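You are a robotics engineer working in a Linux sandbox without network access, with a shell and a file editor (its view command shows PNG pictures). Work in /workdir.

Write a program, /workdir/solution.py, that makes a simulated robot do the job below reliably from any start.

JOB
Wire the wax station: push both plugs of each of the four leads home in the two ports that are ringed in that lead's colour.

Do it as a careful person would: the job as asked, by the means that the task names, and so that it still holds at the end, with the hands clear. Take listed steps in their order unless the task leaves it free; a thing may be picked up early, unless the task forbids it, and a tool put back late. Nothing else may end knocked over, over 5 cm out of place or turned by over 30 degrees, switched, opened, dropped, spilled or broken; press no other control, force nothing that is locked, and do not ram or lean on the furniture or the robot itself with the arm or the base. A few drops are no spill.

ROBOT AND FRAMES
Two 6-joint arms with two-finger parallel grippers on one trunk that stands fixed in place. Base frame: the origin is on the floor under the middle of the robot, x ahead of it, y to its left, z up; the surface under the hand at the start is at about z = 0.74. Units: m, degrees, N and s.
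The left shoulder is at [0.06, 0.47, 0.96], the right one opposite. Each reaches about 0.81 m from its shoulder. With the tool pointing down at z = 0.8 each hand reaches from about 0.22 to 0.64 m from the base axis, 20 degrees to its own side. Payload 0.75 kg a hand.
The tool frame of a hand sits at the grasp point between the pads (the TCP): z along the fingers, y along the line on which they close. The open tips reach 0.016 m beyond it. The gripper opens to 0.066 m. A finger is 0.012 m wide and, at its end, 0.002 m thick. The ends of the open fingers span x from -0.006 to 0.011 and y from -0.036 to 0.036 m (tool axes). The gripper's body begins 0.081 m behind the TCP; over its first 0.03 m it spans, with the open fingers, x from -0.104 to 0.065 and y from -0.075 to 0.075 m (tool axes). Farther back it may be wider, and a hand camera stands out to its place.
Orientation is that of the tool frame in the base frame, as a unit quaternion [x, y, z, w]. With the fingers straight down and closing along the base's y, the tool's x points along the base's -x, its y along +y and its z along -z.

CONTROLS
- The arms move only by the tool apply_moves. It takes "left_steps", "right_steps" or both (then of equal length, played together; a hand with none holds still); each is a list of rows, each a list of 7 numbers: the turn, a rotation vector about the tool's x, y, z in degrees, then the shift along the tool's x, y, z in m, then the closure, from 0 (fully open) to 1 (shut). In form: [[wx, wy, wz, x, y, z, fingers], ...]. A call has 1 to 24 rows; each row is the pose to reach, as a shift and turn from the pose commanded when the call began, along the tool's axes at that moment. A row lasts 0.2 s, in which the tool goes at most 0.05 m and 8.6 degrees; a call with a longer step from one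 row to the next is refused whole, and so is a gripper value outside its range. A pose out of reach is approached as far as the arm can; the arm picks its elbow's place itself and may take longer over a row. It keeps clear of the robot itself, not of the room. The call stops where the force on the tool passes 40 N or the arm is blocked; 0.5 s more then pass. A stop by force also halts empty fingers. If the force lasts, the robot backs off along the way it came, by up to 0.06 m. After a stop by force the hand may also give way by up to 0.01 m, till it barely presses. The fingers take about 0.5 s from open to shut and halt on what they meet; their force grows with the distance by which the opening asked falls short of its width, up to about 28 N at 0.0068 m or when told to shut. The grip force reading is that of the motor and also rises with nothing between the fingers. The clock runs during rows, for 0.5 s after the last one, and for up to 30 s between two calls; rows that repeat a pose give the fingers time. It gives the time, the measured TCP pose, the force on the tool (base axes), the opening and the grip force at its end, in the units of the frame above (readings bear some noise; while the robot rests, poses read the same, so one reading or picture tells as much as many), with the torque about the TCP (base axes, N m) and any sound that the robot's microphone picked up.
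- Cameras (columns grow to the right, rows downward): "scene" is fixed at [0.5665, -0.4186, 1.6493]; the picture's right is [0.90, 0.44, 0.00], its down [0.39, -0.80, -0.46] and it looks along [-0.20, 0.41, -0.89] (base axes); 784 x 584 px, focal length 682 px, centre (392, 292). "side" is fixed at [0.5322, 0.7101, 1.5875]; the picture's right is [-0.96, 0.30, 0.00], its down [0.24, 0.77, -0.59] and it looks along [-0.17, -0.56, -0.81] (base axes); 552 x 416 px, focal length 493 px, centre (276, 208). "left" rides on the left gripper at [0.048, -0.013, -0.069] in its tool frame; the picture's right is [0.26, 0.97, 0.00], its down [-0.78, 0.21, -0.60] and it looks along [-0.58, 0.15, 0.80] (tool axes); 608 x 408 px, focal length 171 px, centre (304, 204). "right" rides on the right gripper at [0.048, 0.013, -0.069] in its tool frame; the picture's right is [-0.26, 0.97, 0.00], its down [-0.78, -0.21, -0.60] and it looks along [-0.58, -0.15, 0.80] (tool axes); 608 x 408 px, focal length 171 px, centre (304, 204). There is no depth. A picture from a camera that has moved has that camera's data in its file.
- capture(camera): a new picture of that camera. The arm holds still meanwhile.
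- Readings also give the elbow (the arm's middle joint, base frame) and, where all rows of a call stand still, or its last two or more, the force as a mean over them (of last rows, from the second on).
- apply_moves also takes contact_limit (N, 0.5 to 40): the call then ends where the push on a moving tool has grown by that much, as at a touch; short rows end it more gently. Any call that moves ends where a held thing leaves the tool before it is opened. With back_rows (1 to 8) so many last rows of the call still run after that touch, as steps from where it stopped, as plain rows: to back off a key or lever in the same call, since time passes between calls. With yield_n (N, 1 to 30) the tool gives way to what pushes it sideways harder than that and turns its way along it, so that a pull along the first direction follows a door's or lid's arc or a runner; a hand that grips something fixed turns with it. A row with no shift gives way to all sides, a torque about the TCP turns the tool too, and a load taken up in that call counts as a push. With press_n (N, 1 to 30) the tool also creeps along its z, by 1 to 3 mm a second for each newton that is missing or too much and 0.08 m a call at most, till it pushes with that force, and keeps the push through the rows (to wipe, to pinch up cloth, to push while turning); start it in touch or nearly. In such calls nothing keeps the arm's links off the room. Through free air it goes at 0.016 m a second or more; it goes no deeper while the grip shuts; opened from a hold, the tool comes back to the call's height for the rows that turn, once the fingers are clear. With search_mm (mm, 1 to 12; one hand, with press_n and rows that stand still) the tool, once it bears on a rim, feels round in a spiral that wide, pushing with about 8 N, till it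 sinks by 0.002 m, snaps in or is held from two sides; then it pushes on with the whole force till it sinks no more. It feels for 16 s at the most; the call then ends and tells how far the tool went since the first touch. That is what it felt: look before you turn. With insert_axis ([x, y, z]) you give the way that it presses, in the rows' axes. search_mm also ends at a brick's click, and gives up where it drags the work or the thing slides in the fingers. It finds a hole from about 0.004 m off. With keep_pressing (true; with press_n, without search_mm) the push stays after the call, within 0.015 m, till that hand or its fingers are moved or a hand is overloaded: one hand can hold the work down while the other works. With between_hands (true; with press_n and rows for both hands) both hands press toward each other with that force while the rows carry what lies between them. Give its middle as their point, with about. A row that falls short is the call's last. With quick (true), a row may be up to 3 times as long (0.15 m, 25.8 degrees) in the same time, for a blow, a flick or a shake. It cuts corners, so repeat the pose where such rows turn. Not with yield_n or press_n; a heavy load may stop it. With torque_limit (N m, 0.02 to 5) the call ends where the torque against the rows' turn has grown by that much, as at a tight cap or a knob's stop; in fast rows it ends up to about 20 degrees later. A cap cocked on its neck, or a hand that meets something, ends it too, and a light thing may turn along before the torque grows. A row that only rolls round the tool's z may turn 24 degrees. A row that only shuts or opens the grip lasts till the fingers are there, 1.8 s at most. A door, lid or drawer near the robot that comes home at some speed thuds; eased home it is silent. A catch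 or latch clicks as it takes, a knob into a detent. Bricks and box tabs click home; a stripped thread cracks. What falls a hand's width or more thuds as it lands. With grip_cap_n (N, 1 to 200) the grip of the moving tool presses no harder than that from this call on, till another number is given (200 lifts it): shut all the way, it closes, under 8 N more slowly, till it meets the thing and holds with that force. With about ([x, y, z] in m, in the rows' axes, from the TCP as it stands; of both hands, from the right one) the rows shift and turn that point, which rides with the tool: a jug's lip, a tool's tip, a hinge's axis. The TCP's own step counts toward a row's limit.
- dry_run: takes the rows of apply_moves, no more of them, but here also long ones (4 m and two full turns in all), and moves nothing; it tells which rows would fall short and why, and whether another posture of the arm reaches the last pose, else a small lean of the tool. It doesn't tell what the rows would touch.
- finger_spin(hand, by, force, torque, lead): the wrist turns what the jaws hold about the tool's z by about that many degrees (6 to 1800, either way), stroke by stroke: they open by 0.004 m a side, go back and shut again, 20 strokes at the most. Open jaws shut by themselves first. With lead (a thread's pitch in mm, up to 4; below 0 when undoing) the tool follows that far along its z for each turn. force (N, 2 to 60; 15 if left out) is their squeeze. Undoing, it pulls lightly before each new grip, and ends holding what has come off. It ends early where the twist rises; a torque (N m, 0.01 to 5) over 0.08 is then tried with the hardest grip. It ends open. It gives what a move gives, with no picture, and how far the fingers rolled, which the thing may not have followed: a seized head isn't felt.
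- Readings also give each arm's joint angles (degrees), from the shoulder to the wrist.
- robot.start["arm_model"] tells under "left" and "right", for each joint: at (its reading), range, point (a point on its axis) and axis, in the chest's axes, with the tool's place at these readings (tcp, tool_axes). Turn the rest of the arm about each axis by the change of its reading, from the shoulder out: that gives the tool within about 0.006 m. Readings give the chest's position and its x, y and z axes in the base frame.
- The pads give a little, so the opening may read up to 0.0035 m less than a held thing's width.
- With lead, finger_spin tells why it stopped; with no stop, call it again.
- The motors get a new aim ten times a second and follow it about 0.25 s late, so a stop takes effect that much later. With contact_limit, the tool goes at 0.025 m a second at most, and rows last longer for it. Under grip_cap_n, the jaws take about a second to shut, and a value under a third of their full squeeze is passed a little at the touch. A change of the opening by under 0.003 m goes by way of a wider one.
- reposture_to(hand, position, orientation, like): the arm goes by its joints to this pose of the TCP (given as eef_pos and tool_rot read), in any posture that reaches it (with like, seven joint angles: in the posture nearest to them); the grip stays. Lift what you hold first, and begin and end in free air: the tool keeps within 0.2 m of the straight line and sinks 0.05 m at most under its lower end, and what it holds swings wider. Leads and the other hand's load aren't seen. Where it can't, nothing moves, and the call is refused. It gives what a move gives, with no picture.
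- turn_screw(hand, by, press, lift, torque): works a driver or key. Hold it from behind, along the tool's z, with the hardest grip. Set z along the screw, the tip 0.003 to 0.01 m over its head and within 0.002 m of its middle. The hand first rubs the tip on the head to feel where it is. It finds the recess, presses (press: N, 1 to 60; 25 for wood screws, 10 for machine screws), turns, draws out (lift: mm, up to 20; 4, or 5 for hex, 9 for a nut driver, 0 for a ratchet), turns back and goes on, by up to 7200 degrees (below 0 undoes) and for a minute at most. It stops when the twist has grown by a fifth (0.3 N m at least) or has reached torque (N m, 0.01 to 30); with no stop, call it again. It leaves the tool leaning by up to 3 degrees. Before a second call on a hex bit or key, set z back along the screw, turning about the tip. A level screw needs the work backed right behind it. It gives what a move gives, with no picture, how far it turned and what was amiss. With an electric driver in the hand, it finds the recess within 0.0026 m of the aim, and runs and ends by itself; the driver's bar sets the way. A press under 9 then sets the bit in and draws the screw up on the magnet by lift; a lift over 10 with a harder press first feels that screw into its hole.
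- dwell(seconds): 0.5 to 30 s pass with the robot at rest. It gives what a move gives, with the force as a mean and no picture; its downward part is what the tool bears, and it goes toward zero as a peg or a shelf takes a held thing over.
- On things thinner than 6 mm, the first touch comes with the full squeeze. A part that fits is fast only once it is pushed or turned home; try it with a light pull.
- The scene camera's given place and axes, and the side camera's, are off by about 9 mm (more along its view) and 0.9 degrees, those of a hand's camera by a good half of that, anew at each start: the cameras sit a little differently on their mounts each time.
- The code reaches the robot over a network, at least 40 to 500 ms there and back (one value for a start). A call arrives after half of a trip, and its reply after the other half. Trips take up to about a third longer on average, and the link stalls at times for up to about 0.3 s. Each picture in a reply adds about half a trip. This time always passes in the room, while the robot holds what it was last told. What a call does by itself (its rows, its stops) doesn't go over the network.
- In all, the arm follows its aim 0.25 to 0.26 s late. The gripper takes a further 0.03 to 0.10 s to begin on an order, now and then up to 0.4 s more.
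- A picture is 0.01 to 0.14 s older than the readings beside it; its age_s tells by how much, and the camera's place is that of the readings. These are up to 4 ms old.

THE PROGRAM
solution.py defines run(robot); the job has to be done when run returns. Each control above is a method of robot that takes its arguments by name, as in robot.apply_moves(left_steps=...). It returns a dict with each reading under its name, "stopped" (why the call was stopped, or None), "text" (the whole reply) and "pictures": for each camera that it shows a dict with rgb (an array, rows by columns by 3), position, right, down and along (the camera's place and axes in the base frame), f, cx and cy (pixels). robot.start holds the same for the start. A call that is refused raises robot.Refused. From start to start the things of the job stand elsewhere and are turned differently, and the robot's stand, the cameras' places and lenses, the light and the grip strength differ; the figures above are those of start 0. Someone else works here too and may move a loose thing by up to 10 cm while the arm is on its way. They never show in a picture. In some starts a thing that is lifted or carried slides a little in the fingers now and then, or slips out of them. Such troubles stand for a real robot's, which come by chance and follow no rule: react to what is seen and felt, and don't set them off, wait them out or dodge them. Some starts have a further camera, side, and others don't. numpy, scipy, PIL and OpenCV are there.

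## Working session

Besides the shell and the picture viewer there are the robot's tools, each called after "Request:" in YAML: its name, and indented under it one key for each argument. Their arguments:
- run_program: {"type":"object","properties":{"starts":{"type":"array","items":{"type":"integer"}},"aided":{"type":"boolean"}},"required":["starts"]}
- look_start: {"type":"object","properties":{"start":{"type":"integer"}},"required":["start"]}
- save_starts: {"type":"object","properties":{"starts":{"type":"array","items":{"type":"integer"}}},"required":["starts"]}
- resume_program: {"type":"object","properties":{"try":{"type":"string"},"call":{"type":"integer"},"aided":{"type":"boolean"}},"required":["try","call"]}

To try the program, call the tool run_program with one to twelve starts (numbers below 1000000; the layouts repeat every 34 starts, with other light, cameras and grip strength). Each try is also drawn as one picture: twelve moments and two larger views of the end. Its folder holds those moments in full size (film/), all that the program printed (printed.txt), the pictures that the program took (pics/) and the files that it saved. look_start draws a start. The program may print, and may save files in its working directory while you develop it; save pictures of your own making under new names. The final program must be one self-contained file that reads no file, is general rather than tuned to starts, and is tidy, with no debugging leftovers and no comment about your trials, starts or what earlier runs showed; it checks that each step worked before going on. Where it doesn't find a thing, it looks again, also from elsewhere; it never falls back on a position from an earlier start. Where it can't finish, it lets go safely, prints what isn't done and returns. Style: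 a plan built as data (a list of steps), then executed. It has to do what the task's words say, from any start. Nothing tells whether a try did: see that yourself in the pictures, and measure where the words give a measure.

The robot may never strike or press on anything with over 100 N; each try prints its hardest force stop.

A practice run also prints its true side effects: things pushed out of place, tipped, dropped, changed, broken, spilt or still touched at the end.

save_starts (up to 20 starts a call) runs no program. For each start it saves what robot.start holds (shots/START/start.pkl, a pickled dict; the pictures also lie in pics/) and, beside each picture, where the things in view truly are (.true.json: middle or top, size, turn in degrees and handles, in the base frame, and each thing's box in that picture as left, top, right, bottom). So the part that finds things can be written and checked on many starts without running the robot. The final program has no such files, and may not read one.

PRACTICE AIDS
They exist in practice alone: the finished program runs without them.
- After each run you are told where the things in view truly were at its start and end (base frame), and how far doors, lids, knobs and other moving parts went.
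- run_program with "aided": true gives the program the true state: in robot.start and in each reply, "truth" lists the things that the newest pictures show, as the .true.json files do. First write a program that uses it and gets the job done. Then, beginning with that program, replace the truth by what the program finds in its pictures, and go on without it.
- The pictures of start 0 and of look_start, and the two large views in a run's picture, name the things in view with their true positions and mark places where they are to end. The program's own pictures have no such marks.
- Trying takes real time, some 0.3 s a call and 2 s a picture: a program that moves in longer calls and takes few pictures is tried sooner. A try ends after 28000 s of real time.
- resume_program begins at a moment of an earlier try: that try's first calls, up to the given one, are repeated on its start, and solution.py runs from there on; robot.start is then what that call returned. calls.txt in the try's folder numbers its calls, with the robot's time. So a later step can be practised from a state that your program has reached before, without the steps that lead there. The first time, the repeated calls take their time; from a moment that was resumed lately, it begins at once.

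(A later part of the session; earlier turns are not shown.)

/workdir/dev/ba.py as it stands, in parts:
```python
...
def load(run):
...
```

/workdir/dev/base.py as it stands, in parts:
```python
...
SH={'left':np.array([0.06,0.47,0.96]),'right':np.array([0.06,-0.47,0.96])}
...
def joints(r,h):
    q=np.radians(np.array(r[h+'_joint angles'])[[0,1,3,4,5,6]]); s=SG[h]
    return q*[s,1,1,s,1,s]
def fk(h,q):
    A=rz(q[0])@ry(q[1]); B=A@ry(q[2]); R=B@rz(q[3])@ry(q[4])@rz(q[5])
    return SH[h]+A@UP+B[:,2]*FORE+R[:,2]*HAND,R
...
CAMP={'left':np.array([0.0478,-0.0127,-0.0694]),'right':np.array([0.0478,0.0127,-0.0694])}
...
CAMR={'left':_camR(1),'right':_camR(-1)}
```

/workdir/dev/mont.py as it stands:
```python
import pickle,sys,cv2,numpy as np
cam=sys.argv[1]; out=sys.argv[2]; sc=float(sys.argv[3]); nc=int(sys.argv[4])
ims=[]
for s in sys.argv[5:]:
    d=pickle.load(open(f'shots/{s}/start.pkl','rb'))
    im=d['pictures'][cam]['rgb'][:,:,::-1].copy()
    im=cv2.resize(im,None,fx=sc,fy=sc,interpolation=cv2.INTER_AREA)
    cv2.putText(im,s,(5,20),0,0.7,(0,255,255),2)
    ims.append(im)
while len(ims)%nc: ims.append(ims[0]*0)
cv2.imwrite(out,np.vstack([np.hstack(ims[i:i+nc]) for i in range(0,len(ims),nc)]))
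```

View /workdir/dev/a.png

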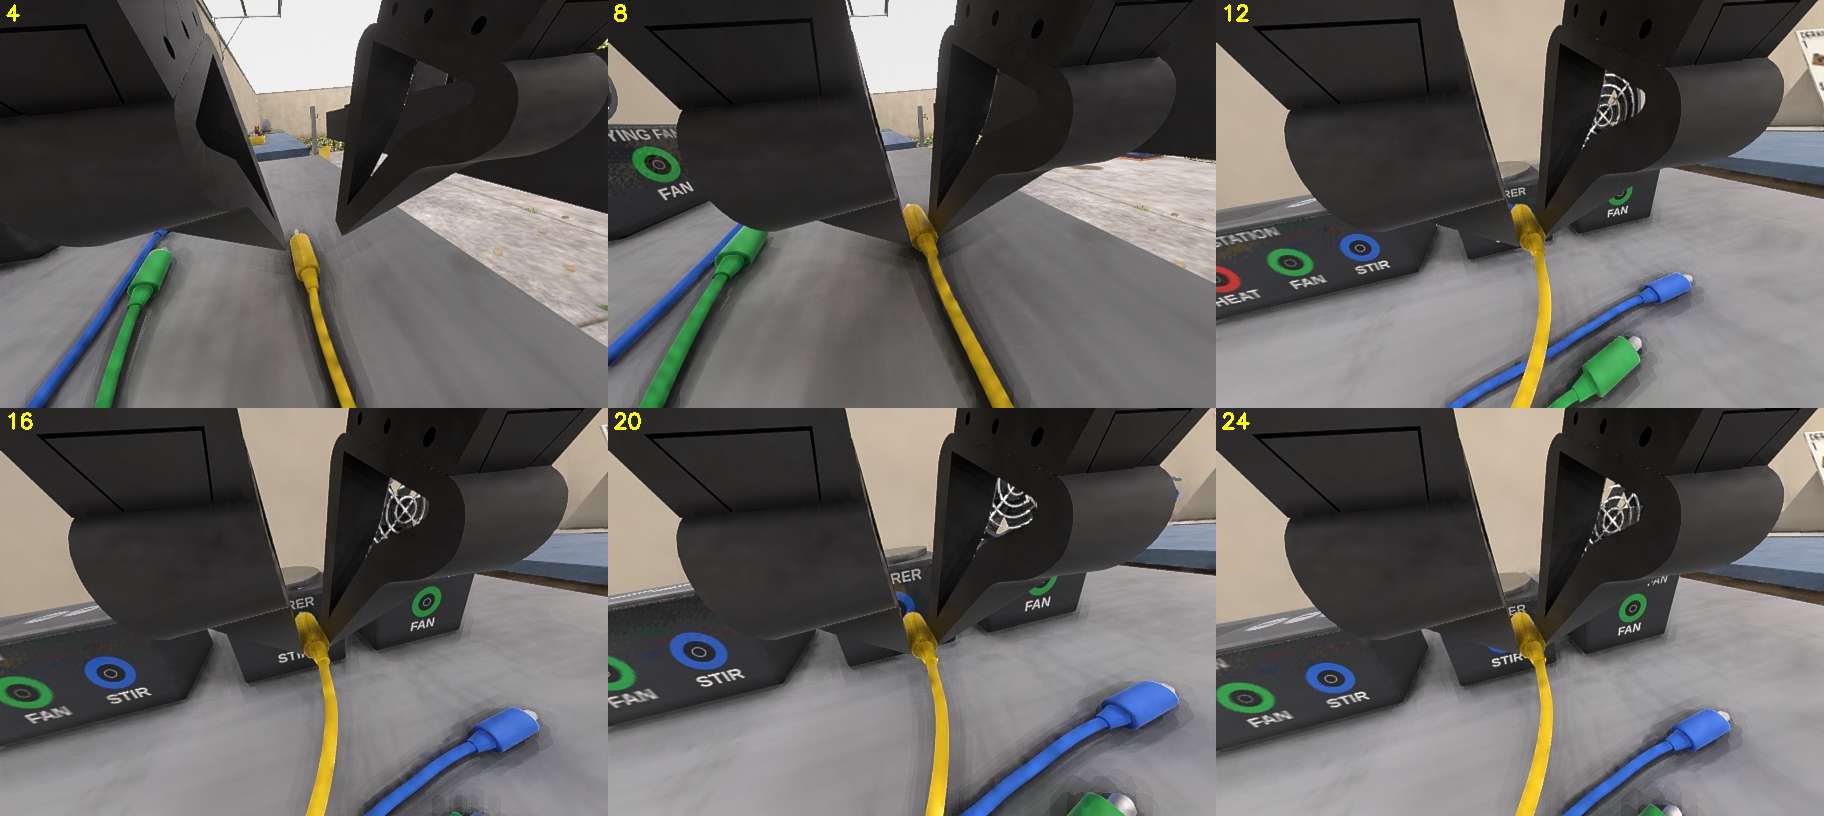

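```bash
cd /workdir; sed -n '/^def run/,$p' runs/004_start0/solution.py; cat runs/004_start0/printed.txt | cut -c1-250; python3 dev/mont.py scene dev/m1.png 0.5 4 0 1 2 3 4 5 6 7 8 9 10 11 12 13 14 15
```

```text
def run(robot):
    D=Dev(robot); h='right'
    R=orient(-88,30); tip=np.array([0.0025,0,0.011])
    P=np.array([0.308,-0.197,0.7465])
    D.go(h,P+[0,0,0.06]-R@tip,R,gap=0.03); D.cap(h)
    D.go(h,P+[0,0,0.02]-R@tip,R,gap=0.03); D.cap(h)
    r=D.go(h,P+[0,0,-0.02]-R@tip,R,step=0.005,contact_limit=5); print(r['text']); D.cap(h)
    D.go(h,D.cmd[h][0],D.cmd[h][1],gap=0); D.cap(h)
    D.go(h,D.cmd[h][0]+[0,0,0.05]); D.cap(h)
    R=orient(0,30); Q=np.array([0.503,-0.177,0.785])
    D.go(h,Q+[-0.07,0,0.04]-R@tip,R); D.cap(h)
    D.go(h,Q+[-0.04,0,0.04]-R@tip,R); D.cap(h)
    D.go(h,Q+[-0.04,0,0.025]-R@tip,R); D.cap(h)
    D.go(h,Q+[-0.04,0,0.012]-R@tip,R); D.cap(h)
    D.go(h,Q+[-0.04,0,0.0]-R@tip,R); D.cap(h); D.cap('scene'); D.cap('side')
    B=Q+[-0.05,0,0.04]-R@tip
    D.go(h,B); D.cap(h)
    for ax in range(3):
        e=np.eye(3)[ax]*0.003
        for k in [1,2,3,4,3,2,1,0,-1,-2,-3,-4,-3,-2,-1,0]:
            D.go(h,B+e*k); D.cap(h)
    D.save()
1 right 14 p [ 0.3064 -0.187   0.8219] err [-1.5  6.7  4.6] [ 1.2 -0.3  0.6] None F [0.2, 1.0, 1.7] gap 0.03 0.1 [57.6, 32.7, 0.0, 95.0, -16.8, 77.0, 152.4]
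3 right 2 p [ 0.3065 -0.1876  0.7818] err [-1.4  6.1  4.5] [0.6 0.2 0.5] None F [-1.1, -1.5, 2.3] gap 0.03 0.1 [57.4, 37.9, 0.0, 95.0, -17.0, 72.6, 153.7]
5 right 9 p [ 0.3065 -0.1893  0.7606] err [-1.4  4.4 23.3] [0.3 0.1 0.2] stopped in row 7 (right hand): the force on the tool changed by as much as was asked; the commanded pose now lies on the row's line, as far along as the tool got F [-0.1, 2.0, 2
t: 6.4
left_eef_pos: [0.3413, 0.2423, 1.0926]
left_tool_rot: [0.001, 1.0, 0.006, -0.008]
left_force: [-1.0, -0.9, 0.1]
left_torque: [-0.06, -0.01, 0.01]
left_finger_gap: 0.0662
left_gripper_force: 0.1
left_joint angles: [39.0, 1.6, 0.0, 81.9, 0.0, 97.7, 38.9]
left_elbow: [0.1166, 0.4292, 1.2605]
right_eef_pos: [0.3065, -0.1893, 0.7606]
right_tool_rot: [0.67, 0.697, -0.178, 0.184]
right_force: [-0.1, 2.0, 2.1]
right_torque: [0.04, -0.12, -0.01]
right_finger_gap: 0.0296
right_gripper_force: 0.1
right_joint angles: [57.4, 40.7, 0.0, 95.0, -17.4, 70.2, 154.7]
right_elbow: [0.1912, -0.2658, 1.1497]
right joints allow a turn about the tool's z of: [20.0, -330.0]
chest position: [-0.0003, 0.0001, 0.9602]
chest axes: [[1.0, 0.0, 0.0001], [0.0, 1.0, 0.0], [-0.0001, 0.0, 1.0]]
stopped in row 7 (right hand): the force on the tool changed by as much as was asked; the commanded pose now lies on the row's line, as far along as the tool got
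7 right 1 p [ 0.3068 -0.1893  0.7606] err [0.3 0.  0. ] [0. 0. 0.] None F [1.4, 2.4, -0.5] gap 0.0115 27.5 [57.3, 40.6, 0.0, 95.0, -17.4, 70.2, 154.7]
9 right 2 p [ 0.3069 -0.1897  0.8059] err [ 0.4 -0.4 -4.7] [-0.3  0.1  0.1] None F [3.2, 5.7, -2.7] gap 0.0115 27.8 [57.3, 35.0, 0.0, 95.0, -17.0, 75.9, 152.9]
11 right 13 p [ 0.4281 -0.1773  0.8308] err [-1.6 -0.3 -5. ] [-0.4  0.5 -0.3] None F [3.2, 4.6, -2.2] gap 0.0115 27.6 [47.5, 24.6, 0.0, 108.1, -41.6, 33.9, 80.1]
13 right 2 p [ 0.456  -0.1808  0.8355] err [-3.7 -3.8 -0.3] [ 0.1  0.5 -0.2] None F [-5.1, -4.8, 0.8] gap 0.0115 28.6 [44.2, 26.2, 0.0, 104.0, -38.3, 33.8, 73.8]
15 right 1 p [ 0.4577 -0.1794  0.8218] err [-2.  -2.4  1. ] [ 0.1  0.5 -0.2] None F [-2.3, -1.6, 1.9] gap 0.0115 28.5 [44.2, 28.2, 0.0, 103.9, -40.1, 32.3, 75.9]
17 right 1 p [ 0.4585 -0.1788  0.8095] err [-1.2 -1.8  1.7] [ 0.2  0.3 -0.2] None F [-2.5, -0.8, 2.0] gap 0.0115 28.1 [44.2, 29.9, 0.0, 103.9, -42.1, 30.9, 78.2]
19 right 1 p [ 0.4598 -0.1777  0.7996] err [ 0.1 -0.7  3.8] [ 0.4 -0.  -0.2] None F [-0.4, -0.3, 0.9] gap 0.0115 27.4 [44.2, 31.3, 0.0, 103.9, -44.2, 29.7, 80.6]
23 right 2 p [ 0.4529 -0.1825  0.8297] err [ 3.2 -5.5 -6.1] [-0.1  0.5 -0.9] None F [4.7, 3.7, -2.7] gap 0.0115 28.5 [44.5, 26.6, 0.0, 104.7, -39.3, 33.5, 75.6]
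25 right 1 p [ 0.452  -0.1831  0.8296] err [-0.7 -6.1 -6.2] [-0.3  0.8 -0.7] None F [0.6, 0.7, -3.0] gap 0.0115 28.5 [44.5, 26.5, 0.0, 104.7, -38.9, 33.7, 75.0]
27 right 1 p [ 0.4523 -0.1818  0.8305] err [-3.4 -4.8 -5.3] [-0.3  0.8 -0.3] None F [-2.8, -3.0, -1.5] gap 0.0115 28.0 [44.5, 26.5, 0.0, 104.5, -38.5, 33.8, 74.3]
29 right 1 p [ 0.454  -0.1797  0.8328] err [-4.7 -2.7 -3. ] [-0.1  0.6 -0.1] None F [-4.1, -3.0, -0.5] gap 0.0115 28.0 [44.5, 26.5, 0.0, 104.0, -38.3, 33.8, 73.9]
31 right 1 p [ 0.458  -0.1788  0.8354] err [-3.7 -1.8 -0.4] [ 0.1  0.3 -0.2] None F [-5.1, -3.8, 0.4] gap 0.0115 27.5 [44.2, 26.6, 0.0, 103.3, -37.9, 34.0, 73.3]
33 right 1 p [ 0.4583 -0.1788  0.8356] err [-0.4 -1.8 -0.2] [ 0.1  0.3 -0.2] None F [0.0, 1.3, 0.6] gap 0.0115 27.7 [44.2, 26.6, 0.0, 103.3, -38.0, 34.0, 73.3]
35 right 1 p [ 0.458  -0.1799  0.8347] err [ 2.3 -2.9 -1.1] [ 0.1  0.5 -0.6] None F [3.8, 2.6, 1.0] gap 0.0115 28.2 [44.2, 26.6, 0.0, 103.5, -38.3, 34.0, 73.9]
37 right 1 p [ 0.4553 -0.1827  0.8316] err [ 2.6 -5.7 -4.2] [-0.2  0.6 -0.8] None F [5.1, 3.8, -1.6] gap 0.0115 28.2 [44.2, 26.6, 0.0, 104.2, -38.7, 33.8, 74.6]
39 right 1 p [ 0.4523 -0.1834  0.8295] err [ 2.6 -6.4 -6.3] [-0.4  0.8 -0.7] None F [6.0, 3.8, -2.8] gap 0.0115 28.2 [44.4, 26.6, 0.0, 104.7, -39.0, 33.8, 75.1]
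41 right 1 p [ 0.4496 -0.1825  0.8302] err [ 2.9 -5.5 -5.6] [-0.3  0.7 -0.7] None F [5.5, 4.5, -2.9] gap 0.0115 28.1 [44.8, 26.2, 0.0, 105.1, -39.3, 33.7, 75.6]
43 right 1 p [ 0.4467 -0.182   0.8302] err [ 3.  -5.  -5.6] [-0.3  0.7 -0.7] None F [5.3, 4.5, -2.6] gap 0.0115 28.4 [45.1, 26.0, 0.0, 105.6, -39.5, 33.7, 76.2]
45 right 1 p [ 0.4432 -0.1814  0.8304] err [ 2.5 -4.4 -5.4] [-0.3  0.7 -0.7] None F [5.1, 4.3, -3.4] gap 0.0115 27.6 [45.5, 25.7, 0.0, 106.1, -39.7, 33.7, 76.8]
47 right 1 p [ 0.4398 -0.1829  0.83  ] err [ 2.1 -5.9 -5.8] [-0.3  0.7 -0.7] None F [5.6, 5.0, -3.1] gap 0.0115 27.7 [45.7, 25.3, 0.0, 106.8, -40.2, 33.7, 77.5]
49 right 1 p [ 0.4395 -0.1826  0.8302] err [-1.2 -5.6 -5.6] [-0.3  0.7 -0.7] None F [1.6, 2.3, -3.5] gap 0.0115 28.5 [45.7, 25.3, 0.0, 106.9, -40.1, 33.6, 77.4]
51 right 1 p [ 0.4393 -0.1824  0.8302] err [-4.4 -5.4 -5.6] [-0.5  0.8 -0.4] None F [-2.4, -1.1, -0.7] gap 0.0115 28.1 [45.8, 25.3, 0.0, 106.8, -39.9, 33.6, 77.0]
53 right 1 p [ 0.4428 -0.1815  0.8323] err [-3.9 -4.5 -3.5] [-0.3  0.7 -0.2] None F [-3.8, -3.4, 0.7] gap 0.0115 28.2 [45.5, 25.3, 0.0, 106.4, -39.6, 33.6, 76.3]
55 right 1 p [ 0.4464 -0.1797  0.8354] err [-3.3 -2.7 -0.4] [ 0.   0.3 -0.1] None F [-5.8, -4.2, -0.1] gap 0.0115 27.9 [45.3, 25.3, 0.0, 105.6, -39.2, 33.6, 75.6]
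57 right 1 p [ 0.4476 -0.1788  0.8356] err [-2.1 -4.8 -0.2] [ 0.1  0.5 -0.3] None F [-3.7, -3.2, 1.2] gap 0.0115 28.4 [45.2, 25.6, 0.0, 105.2, -39.1, 33.9, 75.6]
59 right 1 p [ 0.4495 -0.1777  0.8363] err [-0.2 -6.7  0.5] [ 0.1  0.5 -0.7] None F [-4.2, -3.9, 1.3] gap 0.0115 28.0 [45.2, 25.8, 0.0, 104.5, -38.8, 34.4, 75.5]
61 right 1 p [ 0.4501 -0.1755  0.8359] err [ 0.4 -7.5  0.1] [ 0.1  0.5 -0.7] None F [-4.1, -5.3, 1.0] gap 0.0115 28.2 [45.4, 26.1, 0.0, 104.0, -38.7, 34.7, 75.5]
63 right 1 p [ 0.4503 -0.1721  0.8358] err [ 0.6 -7.1  0. ] [-0.   0.5 -0.8] None F [-5.0, -4.3, -0.1] gap 0.0115 27.8 [45.7, 26.5, 0.0, 103.3, -38.5, 35.1, 75.5]
65 right 1 p [ 0.4503 -0.1712  0.8363] err [ 0.6 -3.2  0.5] [ 0.3  0.3 -0.6] None F [0.7, 0.2, 0.1] gap 0.0115 27.9 [45.7, 26.6, 0.0, 103.3, -38.5, 34.9, 75.5]
67 right 1 p [ 0.4497 -0.1714  0.835 ] err [ 0.  -0.4 -0.8] [ 0.3  0.3 -0.4] None F [2.7, 3.8, -0.2] gap 0.0115 28.1 [45.7, 26.5, 0.0, 103.5, -38.6, 34.5, 75.5]
69 right 1 p [ 0.4495 -0.1736  0.8332] err [-0.2  0.4 -2.6] [ 0.2  0.5 -0.4] None F [3.2, 4.1, -1.1] gap 0.0115 28.2 [45.5, 26.5, 0.0, 103.9, -38.7, 34.3, 75.5]
71 right 1 p [ 0.449  -0.1773  0.8309] err [-0.7 -0.3 -4.9] [-0.1  0.7 -0.5] None F [4.2, 5.4, -2.0] gap 0.0115 27.8 [45.2, 26.5, 0.0, 104.5, -38.9, 34.0, 75.4]
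73 right 1 p [ 0.4482 -0.1806  0.8298] err [-1.5 -0.6 -6. ] [-0.3  0.7 -0.2] None F [5.0, 5.0, -3.0] gap 0.0115 27.9 [45.0, 26.2, 0.0, 105.2, -39.2, 33.5, 75.4]
75 right 1 p [ 0.4488 -0.1842  0.8299] err [-0.9 -1.2 -5.9] [-0.1  0.7 -0.5] None F [4.1, 5.5, -2.6] gap 0.0115 28.6 [44.5, 26.0, 0.0, 105.7, -39.3, 33.1, 75.4]
77 right 1 p [ 0.4481 -0.1869  0.829 ] err [-1.6 -0.9 -6.8] [-0.3  0.8 -0.3] None F [4.3, 5.2, -2.9] gap 0.0115 28.6 [44.3, 25.7, 0.0, 106.4, -39.6, 32.7, 75.4]
79 right 1 p [ 0.448  -0.1896  0.8303] err [-1.7 -0.6 -5.5] [-0.   0.8 -0.4] None F [3.7, 5.4, -2.4] gap 0.0115 28.2 [44.1, 25.3, 0.0, 106.8, -39.6, 32.6, 75.4]
81 right 1 p [ 0.4481 -0.1901  0.8304] err [-1.6 -4.1 -5.4] [-0.1  0.7 -0.4] None F [1.5, 0.9, -2.4] gap 0.0115 27.8 [44.1, 25.3, 0.0, 106.9, -39.6, 32.6, 75.4]
83 right 1 p [ 0.4481 -0.1907  0.8307] err [-1.6 -7.7 -5.1] [-0.3  0.8 -0.6] None F [-2.4, -3.4, -1.2] gap 0.0115 28.2 [44.1, 25.3, 0.0, 106.8, -39.6, 32.9, 75.4]
85 right 1 p [ 0.4491 -0.1884  0.8326] err [-0.6 -8.4 -3.2] [-0.3  0.6 -0.7] None F [-2.6, -3.8, 0.2] gap 0.0115 28.4 [44.2, 25.3, 0.0, 106.4, -39.5, 33.2, 75.4]
87 right 1 p [ 0.4498 -0.1846  0.8349] err [ 0.1 -7.6 -0.9] [-0.1  0.5 -0.5] None F [-4.6, -4.0, 1.6] gap 0.0115 27.7 [44.5, 25.4, 0.0, 105.7, -39.3, 33.5, 75.4]
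89 right 1 p [ 0.4496 -0.1849  0.8351] err [-0.1 -7.9 -3.7] [-0.2  0.6 -0.9] None F [-3.4, -3.4, -0.6] gap 0.0115 28.4 [44.5, 25.4, 0.0, 105.5, -38.9, 34.0, 75.2]
91 right 1 p [ 0.4485 -0.1854  0.8346] err [-1.2 -8.4 -7.2] [-0.3  0.9 -0.9] None F [-2.0, -1.6, -2.0] gap 0.0115 27.7 [44.6, 25.4, 0.0, 105.5, -38.4, 34.3, 74.7]
93 right 1 p [ 0.4479 -0.1861  0.8344] err [ -1.8  -9.1 -10.4] [-0.6  1.2 -0.9] None F [-0.5, -1.3, -3.5] gap 0.0115 28.1 [44.6, 25.4, 0.0, 105.4, -38.1, 34.6, 74.3]
95 right 1 p [ 0.4476 -0.1862  0.8364] err [ -2.1  -9.2 -11.4] [-0.8  1.3 -0.7] None F [-0.6, -1.2, -3.6] gap 0.0115 27.8 [44.6, 25.1, 0.0, 105.3, -37.6, 35.0, 73.6]
97 right 1 p [ 0.4479 -0.1857  0.8368] err [-1.8 -8.7 -8. ] [-0.7  1.2 -0.7] None F [0.3, -0.3, -2.1] gap 0.0115 28.0 [44.6, 25.1, 0.0, 105.3, -37.7, 34.9, 73.6]
99 right 1 p [ 0.4488 -0.1848  0.8376] err [-0.9 -7.8 -4.2] [-0.4  0.9 -0.7] None F [-1.1, -1.7, -0.7] gap 0.0115 28.3 [44.6, 25.1, 0.0, 105.3, -38.0, 34.6, 74.0]
101 right 1 p [ 0.4502 -0.1836  0.8384] err [ 0.5 -6.6 -0.4] [-0.   0.5 -0.7] None F [-1.4, -1.0, 0.2] gap 0.0115 28.1 [44.6, 25.1, 0.0, 105.3, -38.6, 34.2, 74.8]
103 right 1 p [ 0.4507 -0.1833  0.837 ] err [ 1.  -6.3  1.2] [ 0.1  0.3 -0.7] None F [-2.9, -1.6, 1.6] gap 0.0115 28.1 [44.6, 25.3, 0.0, 105.3, -39.0, 33.9, 75.2]
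105 right 1 p [ 0.4513 -0.182   0.8347] err [ 1.6 -5.   1.9] [ 0.3  0.2 -0.6] None F [-1.4, -1.0, 2.2] gap 0.0115 27.5 [44.6, 25.7, 0.0, 105.2, -39.5, 33.4, 75.8]
107 right 1 p [ 0.4515 -0.1819  0.8324] err [ 1.8 -4.9  2.6] [ 0.3  0.1 -0.7] None F [-0.1, -0.7, 1.7] gap 0.0115 27.7 [44.6, 26.0, 0.0, 105.2, -39.9, 33.1, 76.3]
109 right 1 p [ 0.4517 -0.1817  0.8301] err [ 2.  -4.7  3.3] [ 0.3  0.1 -0.7] None F [-0.9, -0.8, 1.9] gap 0.0115 28.0 [44.6, 26.3, 0.0, 105.3, -40.2, 32.9, 76.7]
111 right 1 p [ 0.4521 -0.1814  0.8273] err [ 2.4 -4.4  3.5] [ 0.3  0.1 -0.6] None F [-0.5, -1.0, 1.5] gap 0.0115 27.8 [44.6, 26.8, 0.0, 105.3, -40.7, 32.6, 77.2]
113 right 1 p [ 0.4514 -0.1818  0.8265] err [ 1.7 -4.8 -0.3] [ 0.1  0.3 -0.9] None F [-0.1, -1.7, 0.1] gap 0.0115 28.1 [44.7, 26.8, 0.0, 105.2, -40.4, 32.8, 77.1]
115 right 1 p [ 0.4508 -0.1822  0.8261] err [ 1.1 -5.2 -3.7] [ 0.1  0.5 -0.8] None F [-0.2, -1.0, -1.0] gap 0.0115 28.4 [44.7, 26.8, 0.0, 105.2, -40.1, 32.9, 76.8]
117 right 1 p [ 0.4495 -0.1831  0.8258] err [-0.2 -6.1 -7. ] [-0.3  0.8 -0.8] None F [-0.3, 1.0, -2.9] gap 0.0115 27.9 [44.7, 26.8, 0.0, 105.2, -39.6, 33.3, 76.2]
119 right 1 p [ 0.4489 -0.184   0.8258] err [ -0.8  -7.  -10. ] [-0.6  1.  -0.8] None F [1.6, 1.2, -3.7] gap 0.0115 27.9 [44.7, 26.7, 0.0, 105.2, -39.3, 33.6, 75.6]
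```

View /workdir/dev/m1.png

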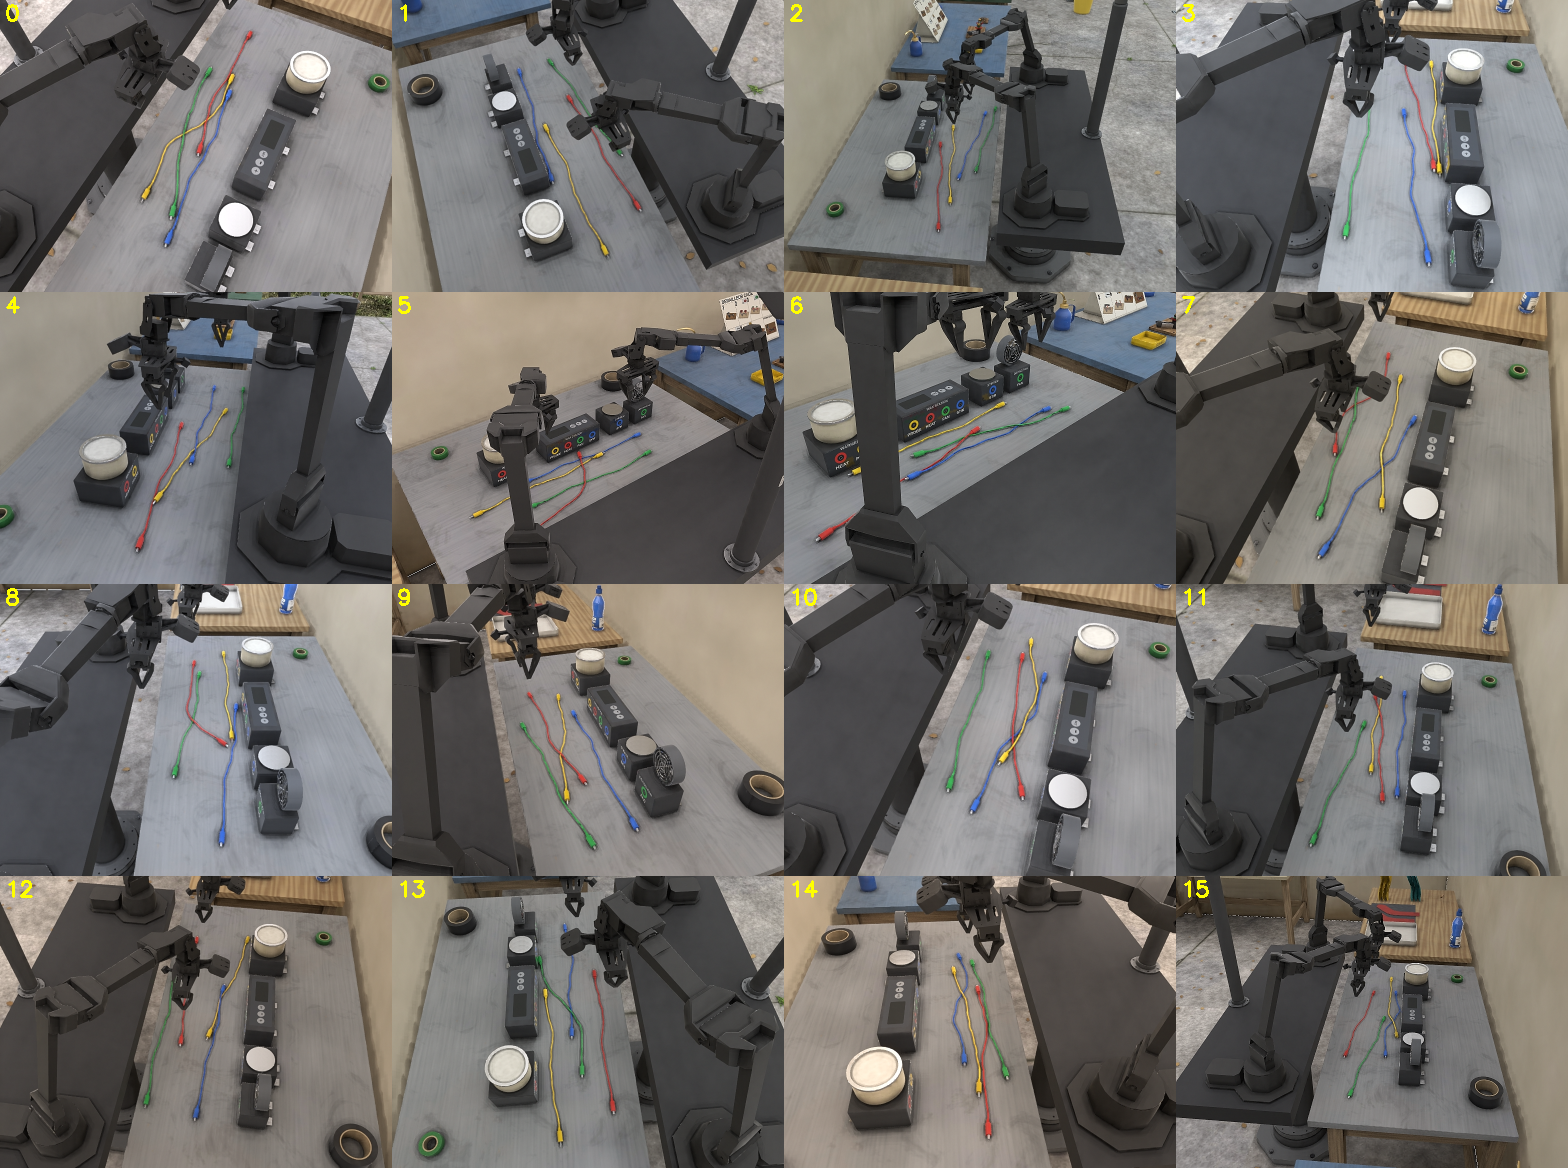

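```bash
cd /workdir; df -h . | tail -1; sed -n '/^def run/,$p' runs/005_start0/solution.py; cat > dev/t1.py <<'E'
exec(open('dev/base.py').read())
for run in ('005_start0','005_start12'):
    L=pickle.load(open(f'runs/{run}/log.pkl','rb')); last=L[0]; D={'left':[],'right':[]}
    for r in L[1:]:
        if 'left_eef_pos' in r: last=r
        for h,c in r['pictures'].items():
            if h in SH:
                p,R=np.array(last[h+'_eef_pos']),Rot.from_quat(last[h+'_tool_rot']).as_matrix()
                Rc=np.c_[c['right'],c['down'],c['along']]; Rt=Rc@CAMR[h].T; pt=np.array(c['position'])-Rt@CAMP[h]
                pj,Rj=fk(h,joints(last,h))
                D[h].append(np.r_[R.T@(pt-p)*1000,Rot.from_matrix(R.T@Rt).as_rotvec(degrees=True),R.T@(pt-pj)*1000,Rot.from_matrix(Rj.T@Rt).as_rotvec(degrees=True)])
    for h in D: a=np.array(D[h]); print(run,h,len(a),'\n',a.mean(0).round(2),'\n',a.std(0).round(2))
print({k:(v if k!='rgb' else v.shape) for k,v in c.items()}); print(last.keys())
E
python3 dev/t1.py; ls runs/005_start0/pics | head -5; cat runs/005_start0/pics/$(ls runs/005_start0/pics | head -1)
```

```text
/dev/vda        252G  1.9G   80G   3% /
def run(robot):
    D=Dev(robot); rng=np.random.default_rng(1)
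    for h,ys in (('right',(-0.3,0.08)),('left',(0.0,0.38))):
        o='left' if h=='right' else 'right'
        D.go(o,[0.3,0.5*-SG[o],1.05],orient(0,0))
        n=0; yy=np.linspace(*ys,36)
        while n<36:
            T=np.array([0.51,yy[n],0.785]); R=orient(rng.uniform(-85,85),rng.uniform(0,35))
            p=np.array([rng.uniform(0.3,0.44),yy[n]+rng.uniform(-0.12,0.12),rng.uniform(0.82,0.92)])
            c=CAMR[h].T@(R.T@(T-p)-CAMP[h]); u,v=c[:2]/c[2]*171
            q=ik(h,p,R)
            if c[2]<0.05 or abs(u)>200 or v>-25-0.1*abs(u) and abs(u)>30 or v<-180 or not ok(q,10) or q[4]<0.3: continue
            D.go(h,p,R); D.cap(h); n+=1
        D.cap('scene'); D.cap('side')
    D.save()
005_start0 left 36 
 [ 0.53  0.33 -0.07 -0.05 -0.01 -0.05  0.39  0.36  0.   -0.06 -0.06 -0.11] 
 [0.38 0.58 0.23 0.08 0.07 0.08 0.41 0.61 0.32 0.06 0.07 0.07]
005_start0 right 36 
 [-0.52 -0.43 -0.32 -0.07 -0.01 -0.08 -0.63 -0.41 -0.33 -0.08 -0.06 -0.02] 
 [0.4  0.38 0.25 0.05 0.07 0.07 0.48 0.42 0.33 0.06 0.07 0.07]
005_start12 left 36 
 [-0.02  0.41  0.18  0.03  0.01 -0.12 -0.11  0.35  0.21  0.03 -0.03 -0.16] 
 [0.43 0.35 0.24 0.09 0.09 0.11 0.45 0.4  0.27 0.09 0.09 0.1 ]
005_start12 right 36 
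 [ 0.28 -0.15 -0.47  0.01  0.02 -0.08  0.26 -0.15 -0.42  0.01 -0.02 -0.04] 
 [0.48 0.49 0.31 0.1  0.11 0.11 0.57 0.49 0.31 0.11 0.12 0.09]
{'position': array([0.1706, 1.0486, 1.7109]), 'right': array([-0.992 , -0.1263,  0.    ]), 'down': array([-0.0863,  0.6782, -0.7298]), 'along': array([ 0.0922, -0.7239, -0.6837]), 'f': 571.5, 'cx': 276.0, 'cy': 208.0, 'age_s': 0.11, 'rgb': (416, 552, 3)}
dict_keys(['stopped', 'text', 't', 'left_eef_pos', 'left_tool_rot', 'left_force', 'left_torque', 'left_finger_gap', 'left_gripper_force', 'left_joint angles', 'left_elbow', 'right_eef_pos', 'right_tool_rot', 'right_force', 'right_torque', 'right_finger_gap', 'right_gripper_force', 'right_joint angles', 'right_elbow', "left joints allow a turn about the tool's z of", 'chest position', 'chest axes', 'pictures', 'cmd'])
000_left.json
000_left.png
000_right.json
000_right.png
000_scene.json
{"position": [0.294, 0.229, 1.1624], "right": [-0.2562, 0.9665, 0.017], "down": [0.7847, 0.1977, 0.5875], "along": [0.5644, 0.164, -0.8091], "f": 171.2, "cx": 304.0, "cy": 204.0, "age_s": 0.032}
```

```bash
cd /workdir; python3 - <<'E'
import pickle,numpy as np
A=[]
for s in range(34):
    d=pickle.load(open(f'shots/{s}/start.pkl','rb')); A.append(np.r_[d['chest position'],d['left_eef_pos'],d['right_eef_pos']])
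A=np.array(A); print(A.min(0),A.max(0))
import json
print(open('shots/0/pics/000_scene.true.json').read()[:900])
E
mkdir -p src; cat > src/10_geometry.py <<'E'
"""Wires the wax station: puts both plugs of each lead into the two ports ringed in its colour.

The hand cameras first survey the ports; the rings serve as the target on which both arms and both
cameras are calibrated.  Then, plug by plug, the table is scanned, a list of steps is planned, and
the steps are carried out and checked.  Lengths are in metres, angles in radians.
"""
import itertools
from dataclasses import dataclass, field

import cv2
import numpy as np
from scipy import ndimage
from scipy.optimize import least_squares
from scipy.spatial.transform import Rotation

X, Y, Z = np.eye(3)
DEG = np.pi / 180

# The arms: +1 stands for the left one, -1 for the right one.
NAMES = {1: "left", -1: "right"}
UPPER_ARM, FOREARM, HAND = np.array([0.05955, 0.0, 0.3]), 0.3, 0.1997
JOINT_MIN = np.array([-170, -98, 20, -120, 10, -171]) * DEG
JOINT_MAX = np.array([170, 66, 170, 120, 120, 171]) * DEG
JOINT_PLAY = np.array([0.37, 0.76, 0.6, 0.35, 0.3, 0.45]) * DEG
FULL_GAP = 0.066

# The things of the job.
HUES = {"red": (-14, 16), "yellow": (38, 64), "green": (112, 155), "blue": (210, 232)}
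TINTS = {"red": (1, -0.5, -0.5), "yellow": (0.5, 0.5, -1), "green": (-0.5, 1, -0.5), "blue": (-1, 0, 1)}
RING_RADII = np.array([0.0089, 0.0147])
PORT_HEIGHT = 0.042
PLUG_RADIUS, PLUG_HALF, BOOT_LENGTH, PIN_LENGTH = 0.0065, 0.014, 0.010, 0.014


class Setback(Exception):
    """A step did not turn out as planned."""


# ---------------------------------------------------------------- geometry

def norm(v):
    return np.linalg.norm(v, axis=-1)


def unit(v):
    return v / np.maximum(norm(v), 1e-12)[..., None]


def rot(vector):
    """Rotation matrices of rotation vectors."""
    angle = norm(vector)[..., None, None] / np.pi
    skew = np.cross(np.eye(3), vector[..., None, :])
    return np.eye(3) + np.sinc(angle) * skew + 0.5 * np.sinc(angle / 2) ** 2 * skew @ skew


def about(axis, angle):
    return rot(np.asarray(angle, float)[..., None] * axis)


def apply(matrix, vector):
    return np.einsum("...ij,...j->...i", matrix, vector)


def transposed(matrix):
    return np.swapaxes(matrix, -1, -2)


def frame_along(axis):
    """Axes with x along the given one and y level."""
    side = unit(np.cross(Z, axis))
    return np.stack([axis, side, np.cross(axis, side)], axis=-1)


def heading(axis):
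    return np.arctan2(axis[1], axis[0])


def attitude(yaw, tilt, roll=0.0):
    """Tool axes with the fingers down, tilted forward along the heading and rolled about it."""
    return about(Z, yaw) @ about(X, roll) @ about(Y, np.pi - np.asarray(tilt))


def shoulder(side):
    return np.array([0.06, 0.47 * side, 0.96])


def forward(side, joints):
    """Position and axes of the tool at these joint angles."""
    q = np.moveaxis(joints, -1, 0)
    upper = about(Z, q[0]) @ about(Y, q[1])
    fore = upper @ about(Y, q[2])
    tool = fore @ about(Z, q[3]) @ about(Y, q[4]) @ about(Z, q[5])
    return shoulder(side) + upper @ UPPER_ARM + FOREARM * fore[..., 2] + HAND * tool[..., 2], tool


def inverse(side, position, axes):
    """Joint angles for a tool pose; NaN where it is out of reach."""
    wrist = position - HAND * axes[..., 2] - shoulder(side)
    upper, crank = norm(UPPER_ARM), np.arctan2(UPPER_ARM[0], UPPER_ARM[2])
    cosine = (norm(wrist) ** 2 - upper ** 2 - FOREARM ** 2) / (2 * upper * FOREARM)
    bend = np.arccos(np.where(abs(cosine) <= 1, cosine, np.nan))
    waist = np.arctan2(wrist[..., 1], wrist[..., 0])
    lean = (np.arctan2(norm(wrist[..., :2]), wrist[..., 2])
            - np.arctan2(FOREARM * np.sin(bend), upper + FOREARM * np.cos(bend)))
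    m = transposed(about(Z, waist) @ about(Y, lean + bend)) @ axes
    return np.stack([waist, lean - crank, bend + crank, np.arctan2(m[..., 1, 2], m[..., 0, 2]),
                     np.arccos(np.clip(m[..., 2, 2], -1, 1)), np.arctan2(m[..., 2, 1], -m[..., 2, 0])], axis=-1)


def joint_margin(joints):
    """Least distance of any joint from the ends of its working range; negative if out of reach."""
    return np.nan_to_num(np.minimum(joints - JOINT_MIN, JOINT_MAX - joints).min(axis=-1), nan=-1.0)


def camera_mount(side):
    """Position and axes (right, down, along) of a hand's camera in the tool frame."""
    along = unit(np.array([-0.577, 0.1528 * side, 0.8023]))
    right = unit(np.cross(along, Z))
    return np.array([0.0478, -0.0127 * side, -0.0695]), np.c_[right, np.cross(along, right), along]


def camera_pose(side, joints, errors):
    """True camera pose, given six joint offsets and six errors of the mount."""
    position, axes = forward(side, joints + errors[:6])
    place, turn = camera_mount(side)
    return position + axes @ (place + errors[6:9]), axes @ rot(errors[9:]) @ turn
E
```

```text
[-3.000e-04 -1.000e-04  9.597e-01  2.611e-01  6.100e-02  9.842e-01
  2.726e-01 -2.330e-01  9.818e-01] [ 2.0000e-04  2.0000e-04  9.6020e-01  4.5160e-01  3.8270e-01  1.1085e+00
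  3.7220e-01 -2.6700e-02  1.1152e+00]
{"time_s": 0.0, "things": [{"name": "green lead", "centre": [0.321, 0.029, 0.744], "corners": [[0.279, 0.248, 0.746], [0.393, -0.183, 0.746], [0.393, -0.183, 0.746], [0.279, 0.248, 0.746]], "top_z": 0.746, "box": [349, 153, 412, 406]}, {"name": "green plug", "centre": [0.278, 0.269, 0.746], "size": [0.013, 0.013, 0.048], "yaw": -179.0, "tilt": 90, "foot_top_z": [0.738, 0.755], "box": [410, 133, 425, 155]}, {"name": "green plug", "centre": [0.398, -0.204, 0.746], "size": [0.013, 0.013, 0.048], "yaw": 14.0, "tilt": 90, "foot_top_z": [0.738, 0.755], "box": [338, 405, 353, 439]}, {"name": "red lead", "centre": [0.345, 0.239, 0.744], "corners": [[0.336, 0.463, 0.746], [0.376, 0.018, 0.746], [0.376, 0.018, 0.746], [0.336, 0.463, 0.746]], "top_z": 0.746, "box": [403, 78, 495, 285]}, {"name": "red plug", "centre": [0.336, 0.484, 0.746], "size": [0.013, 0.013, 0.048], "yaw": 180.0, "tilt": 90, "f
```

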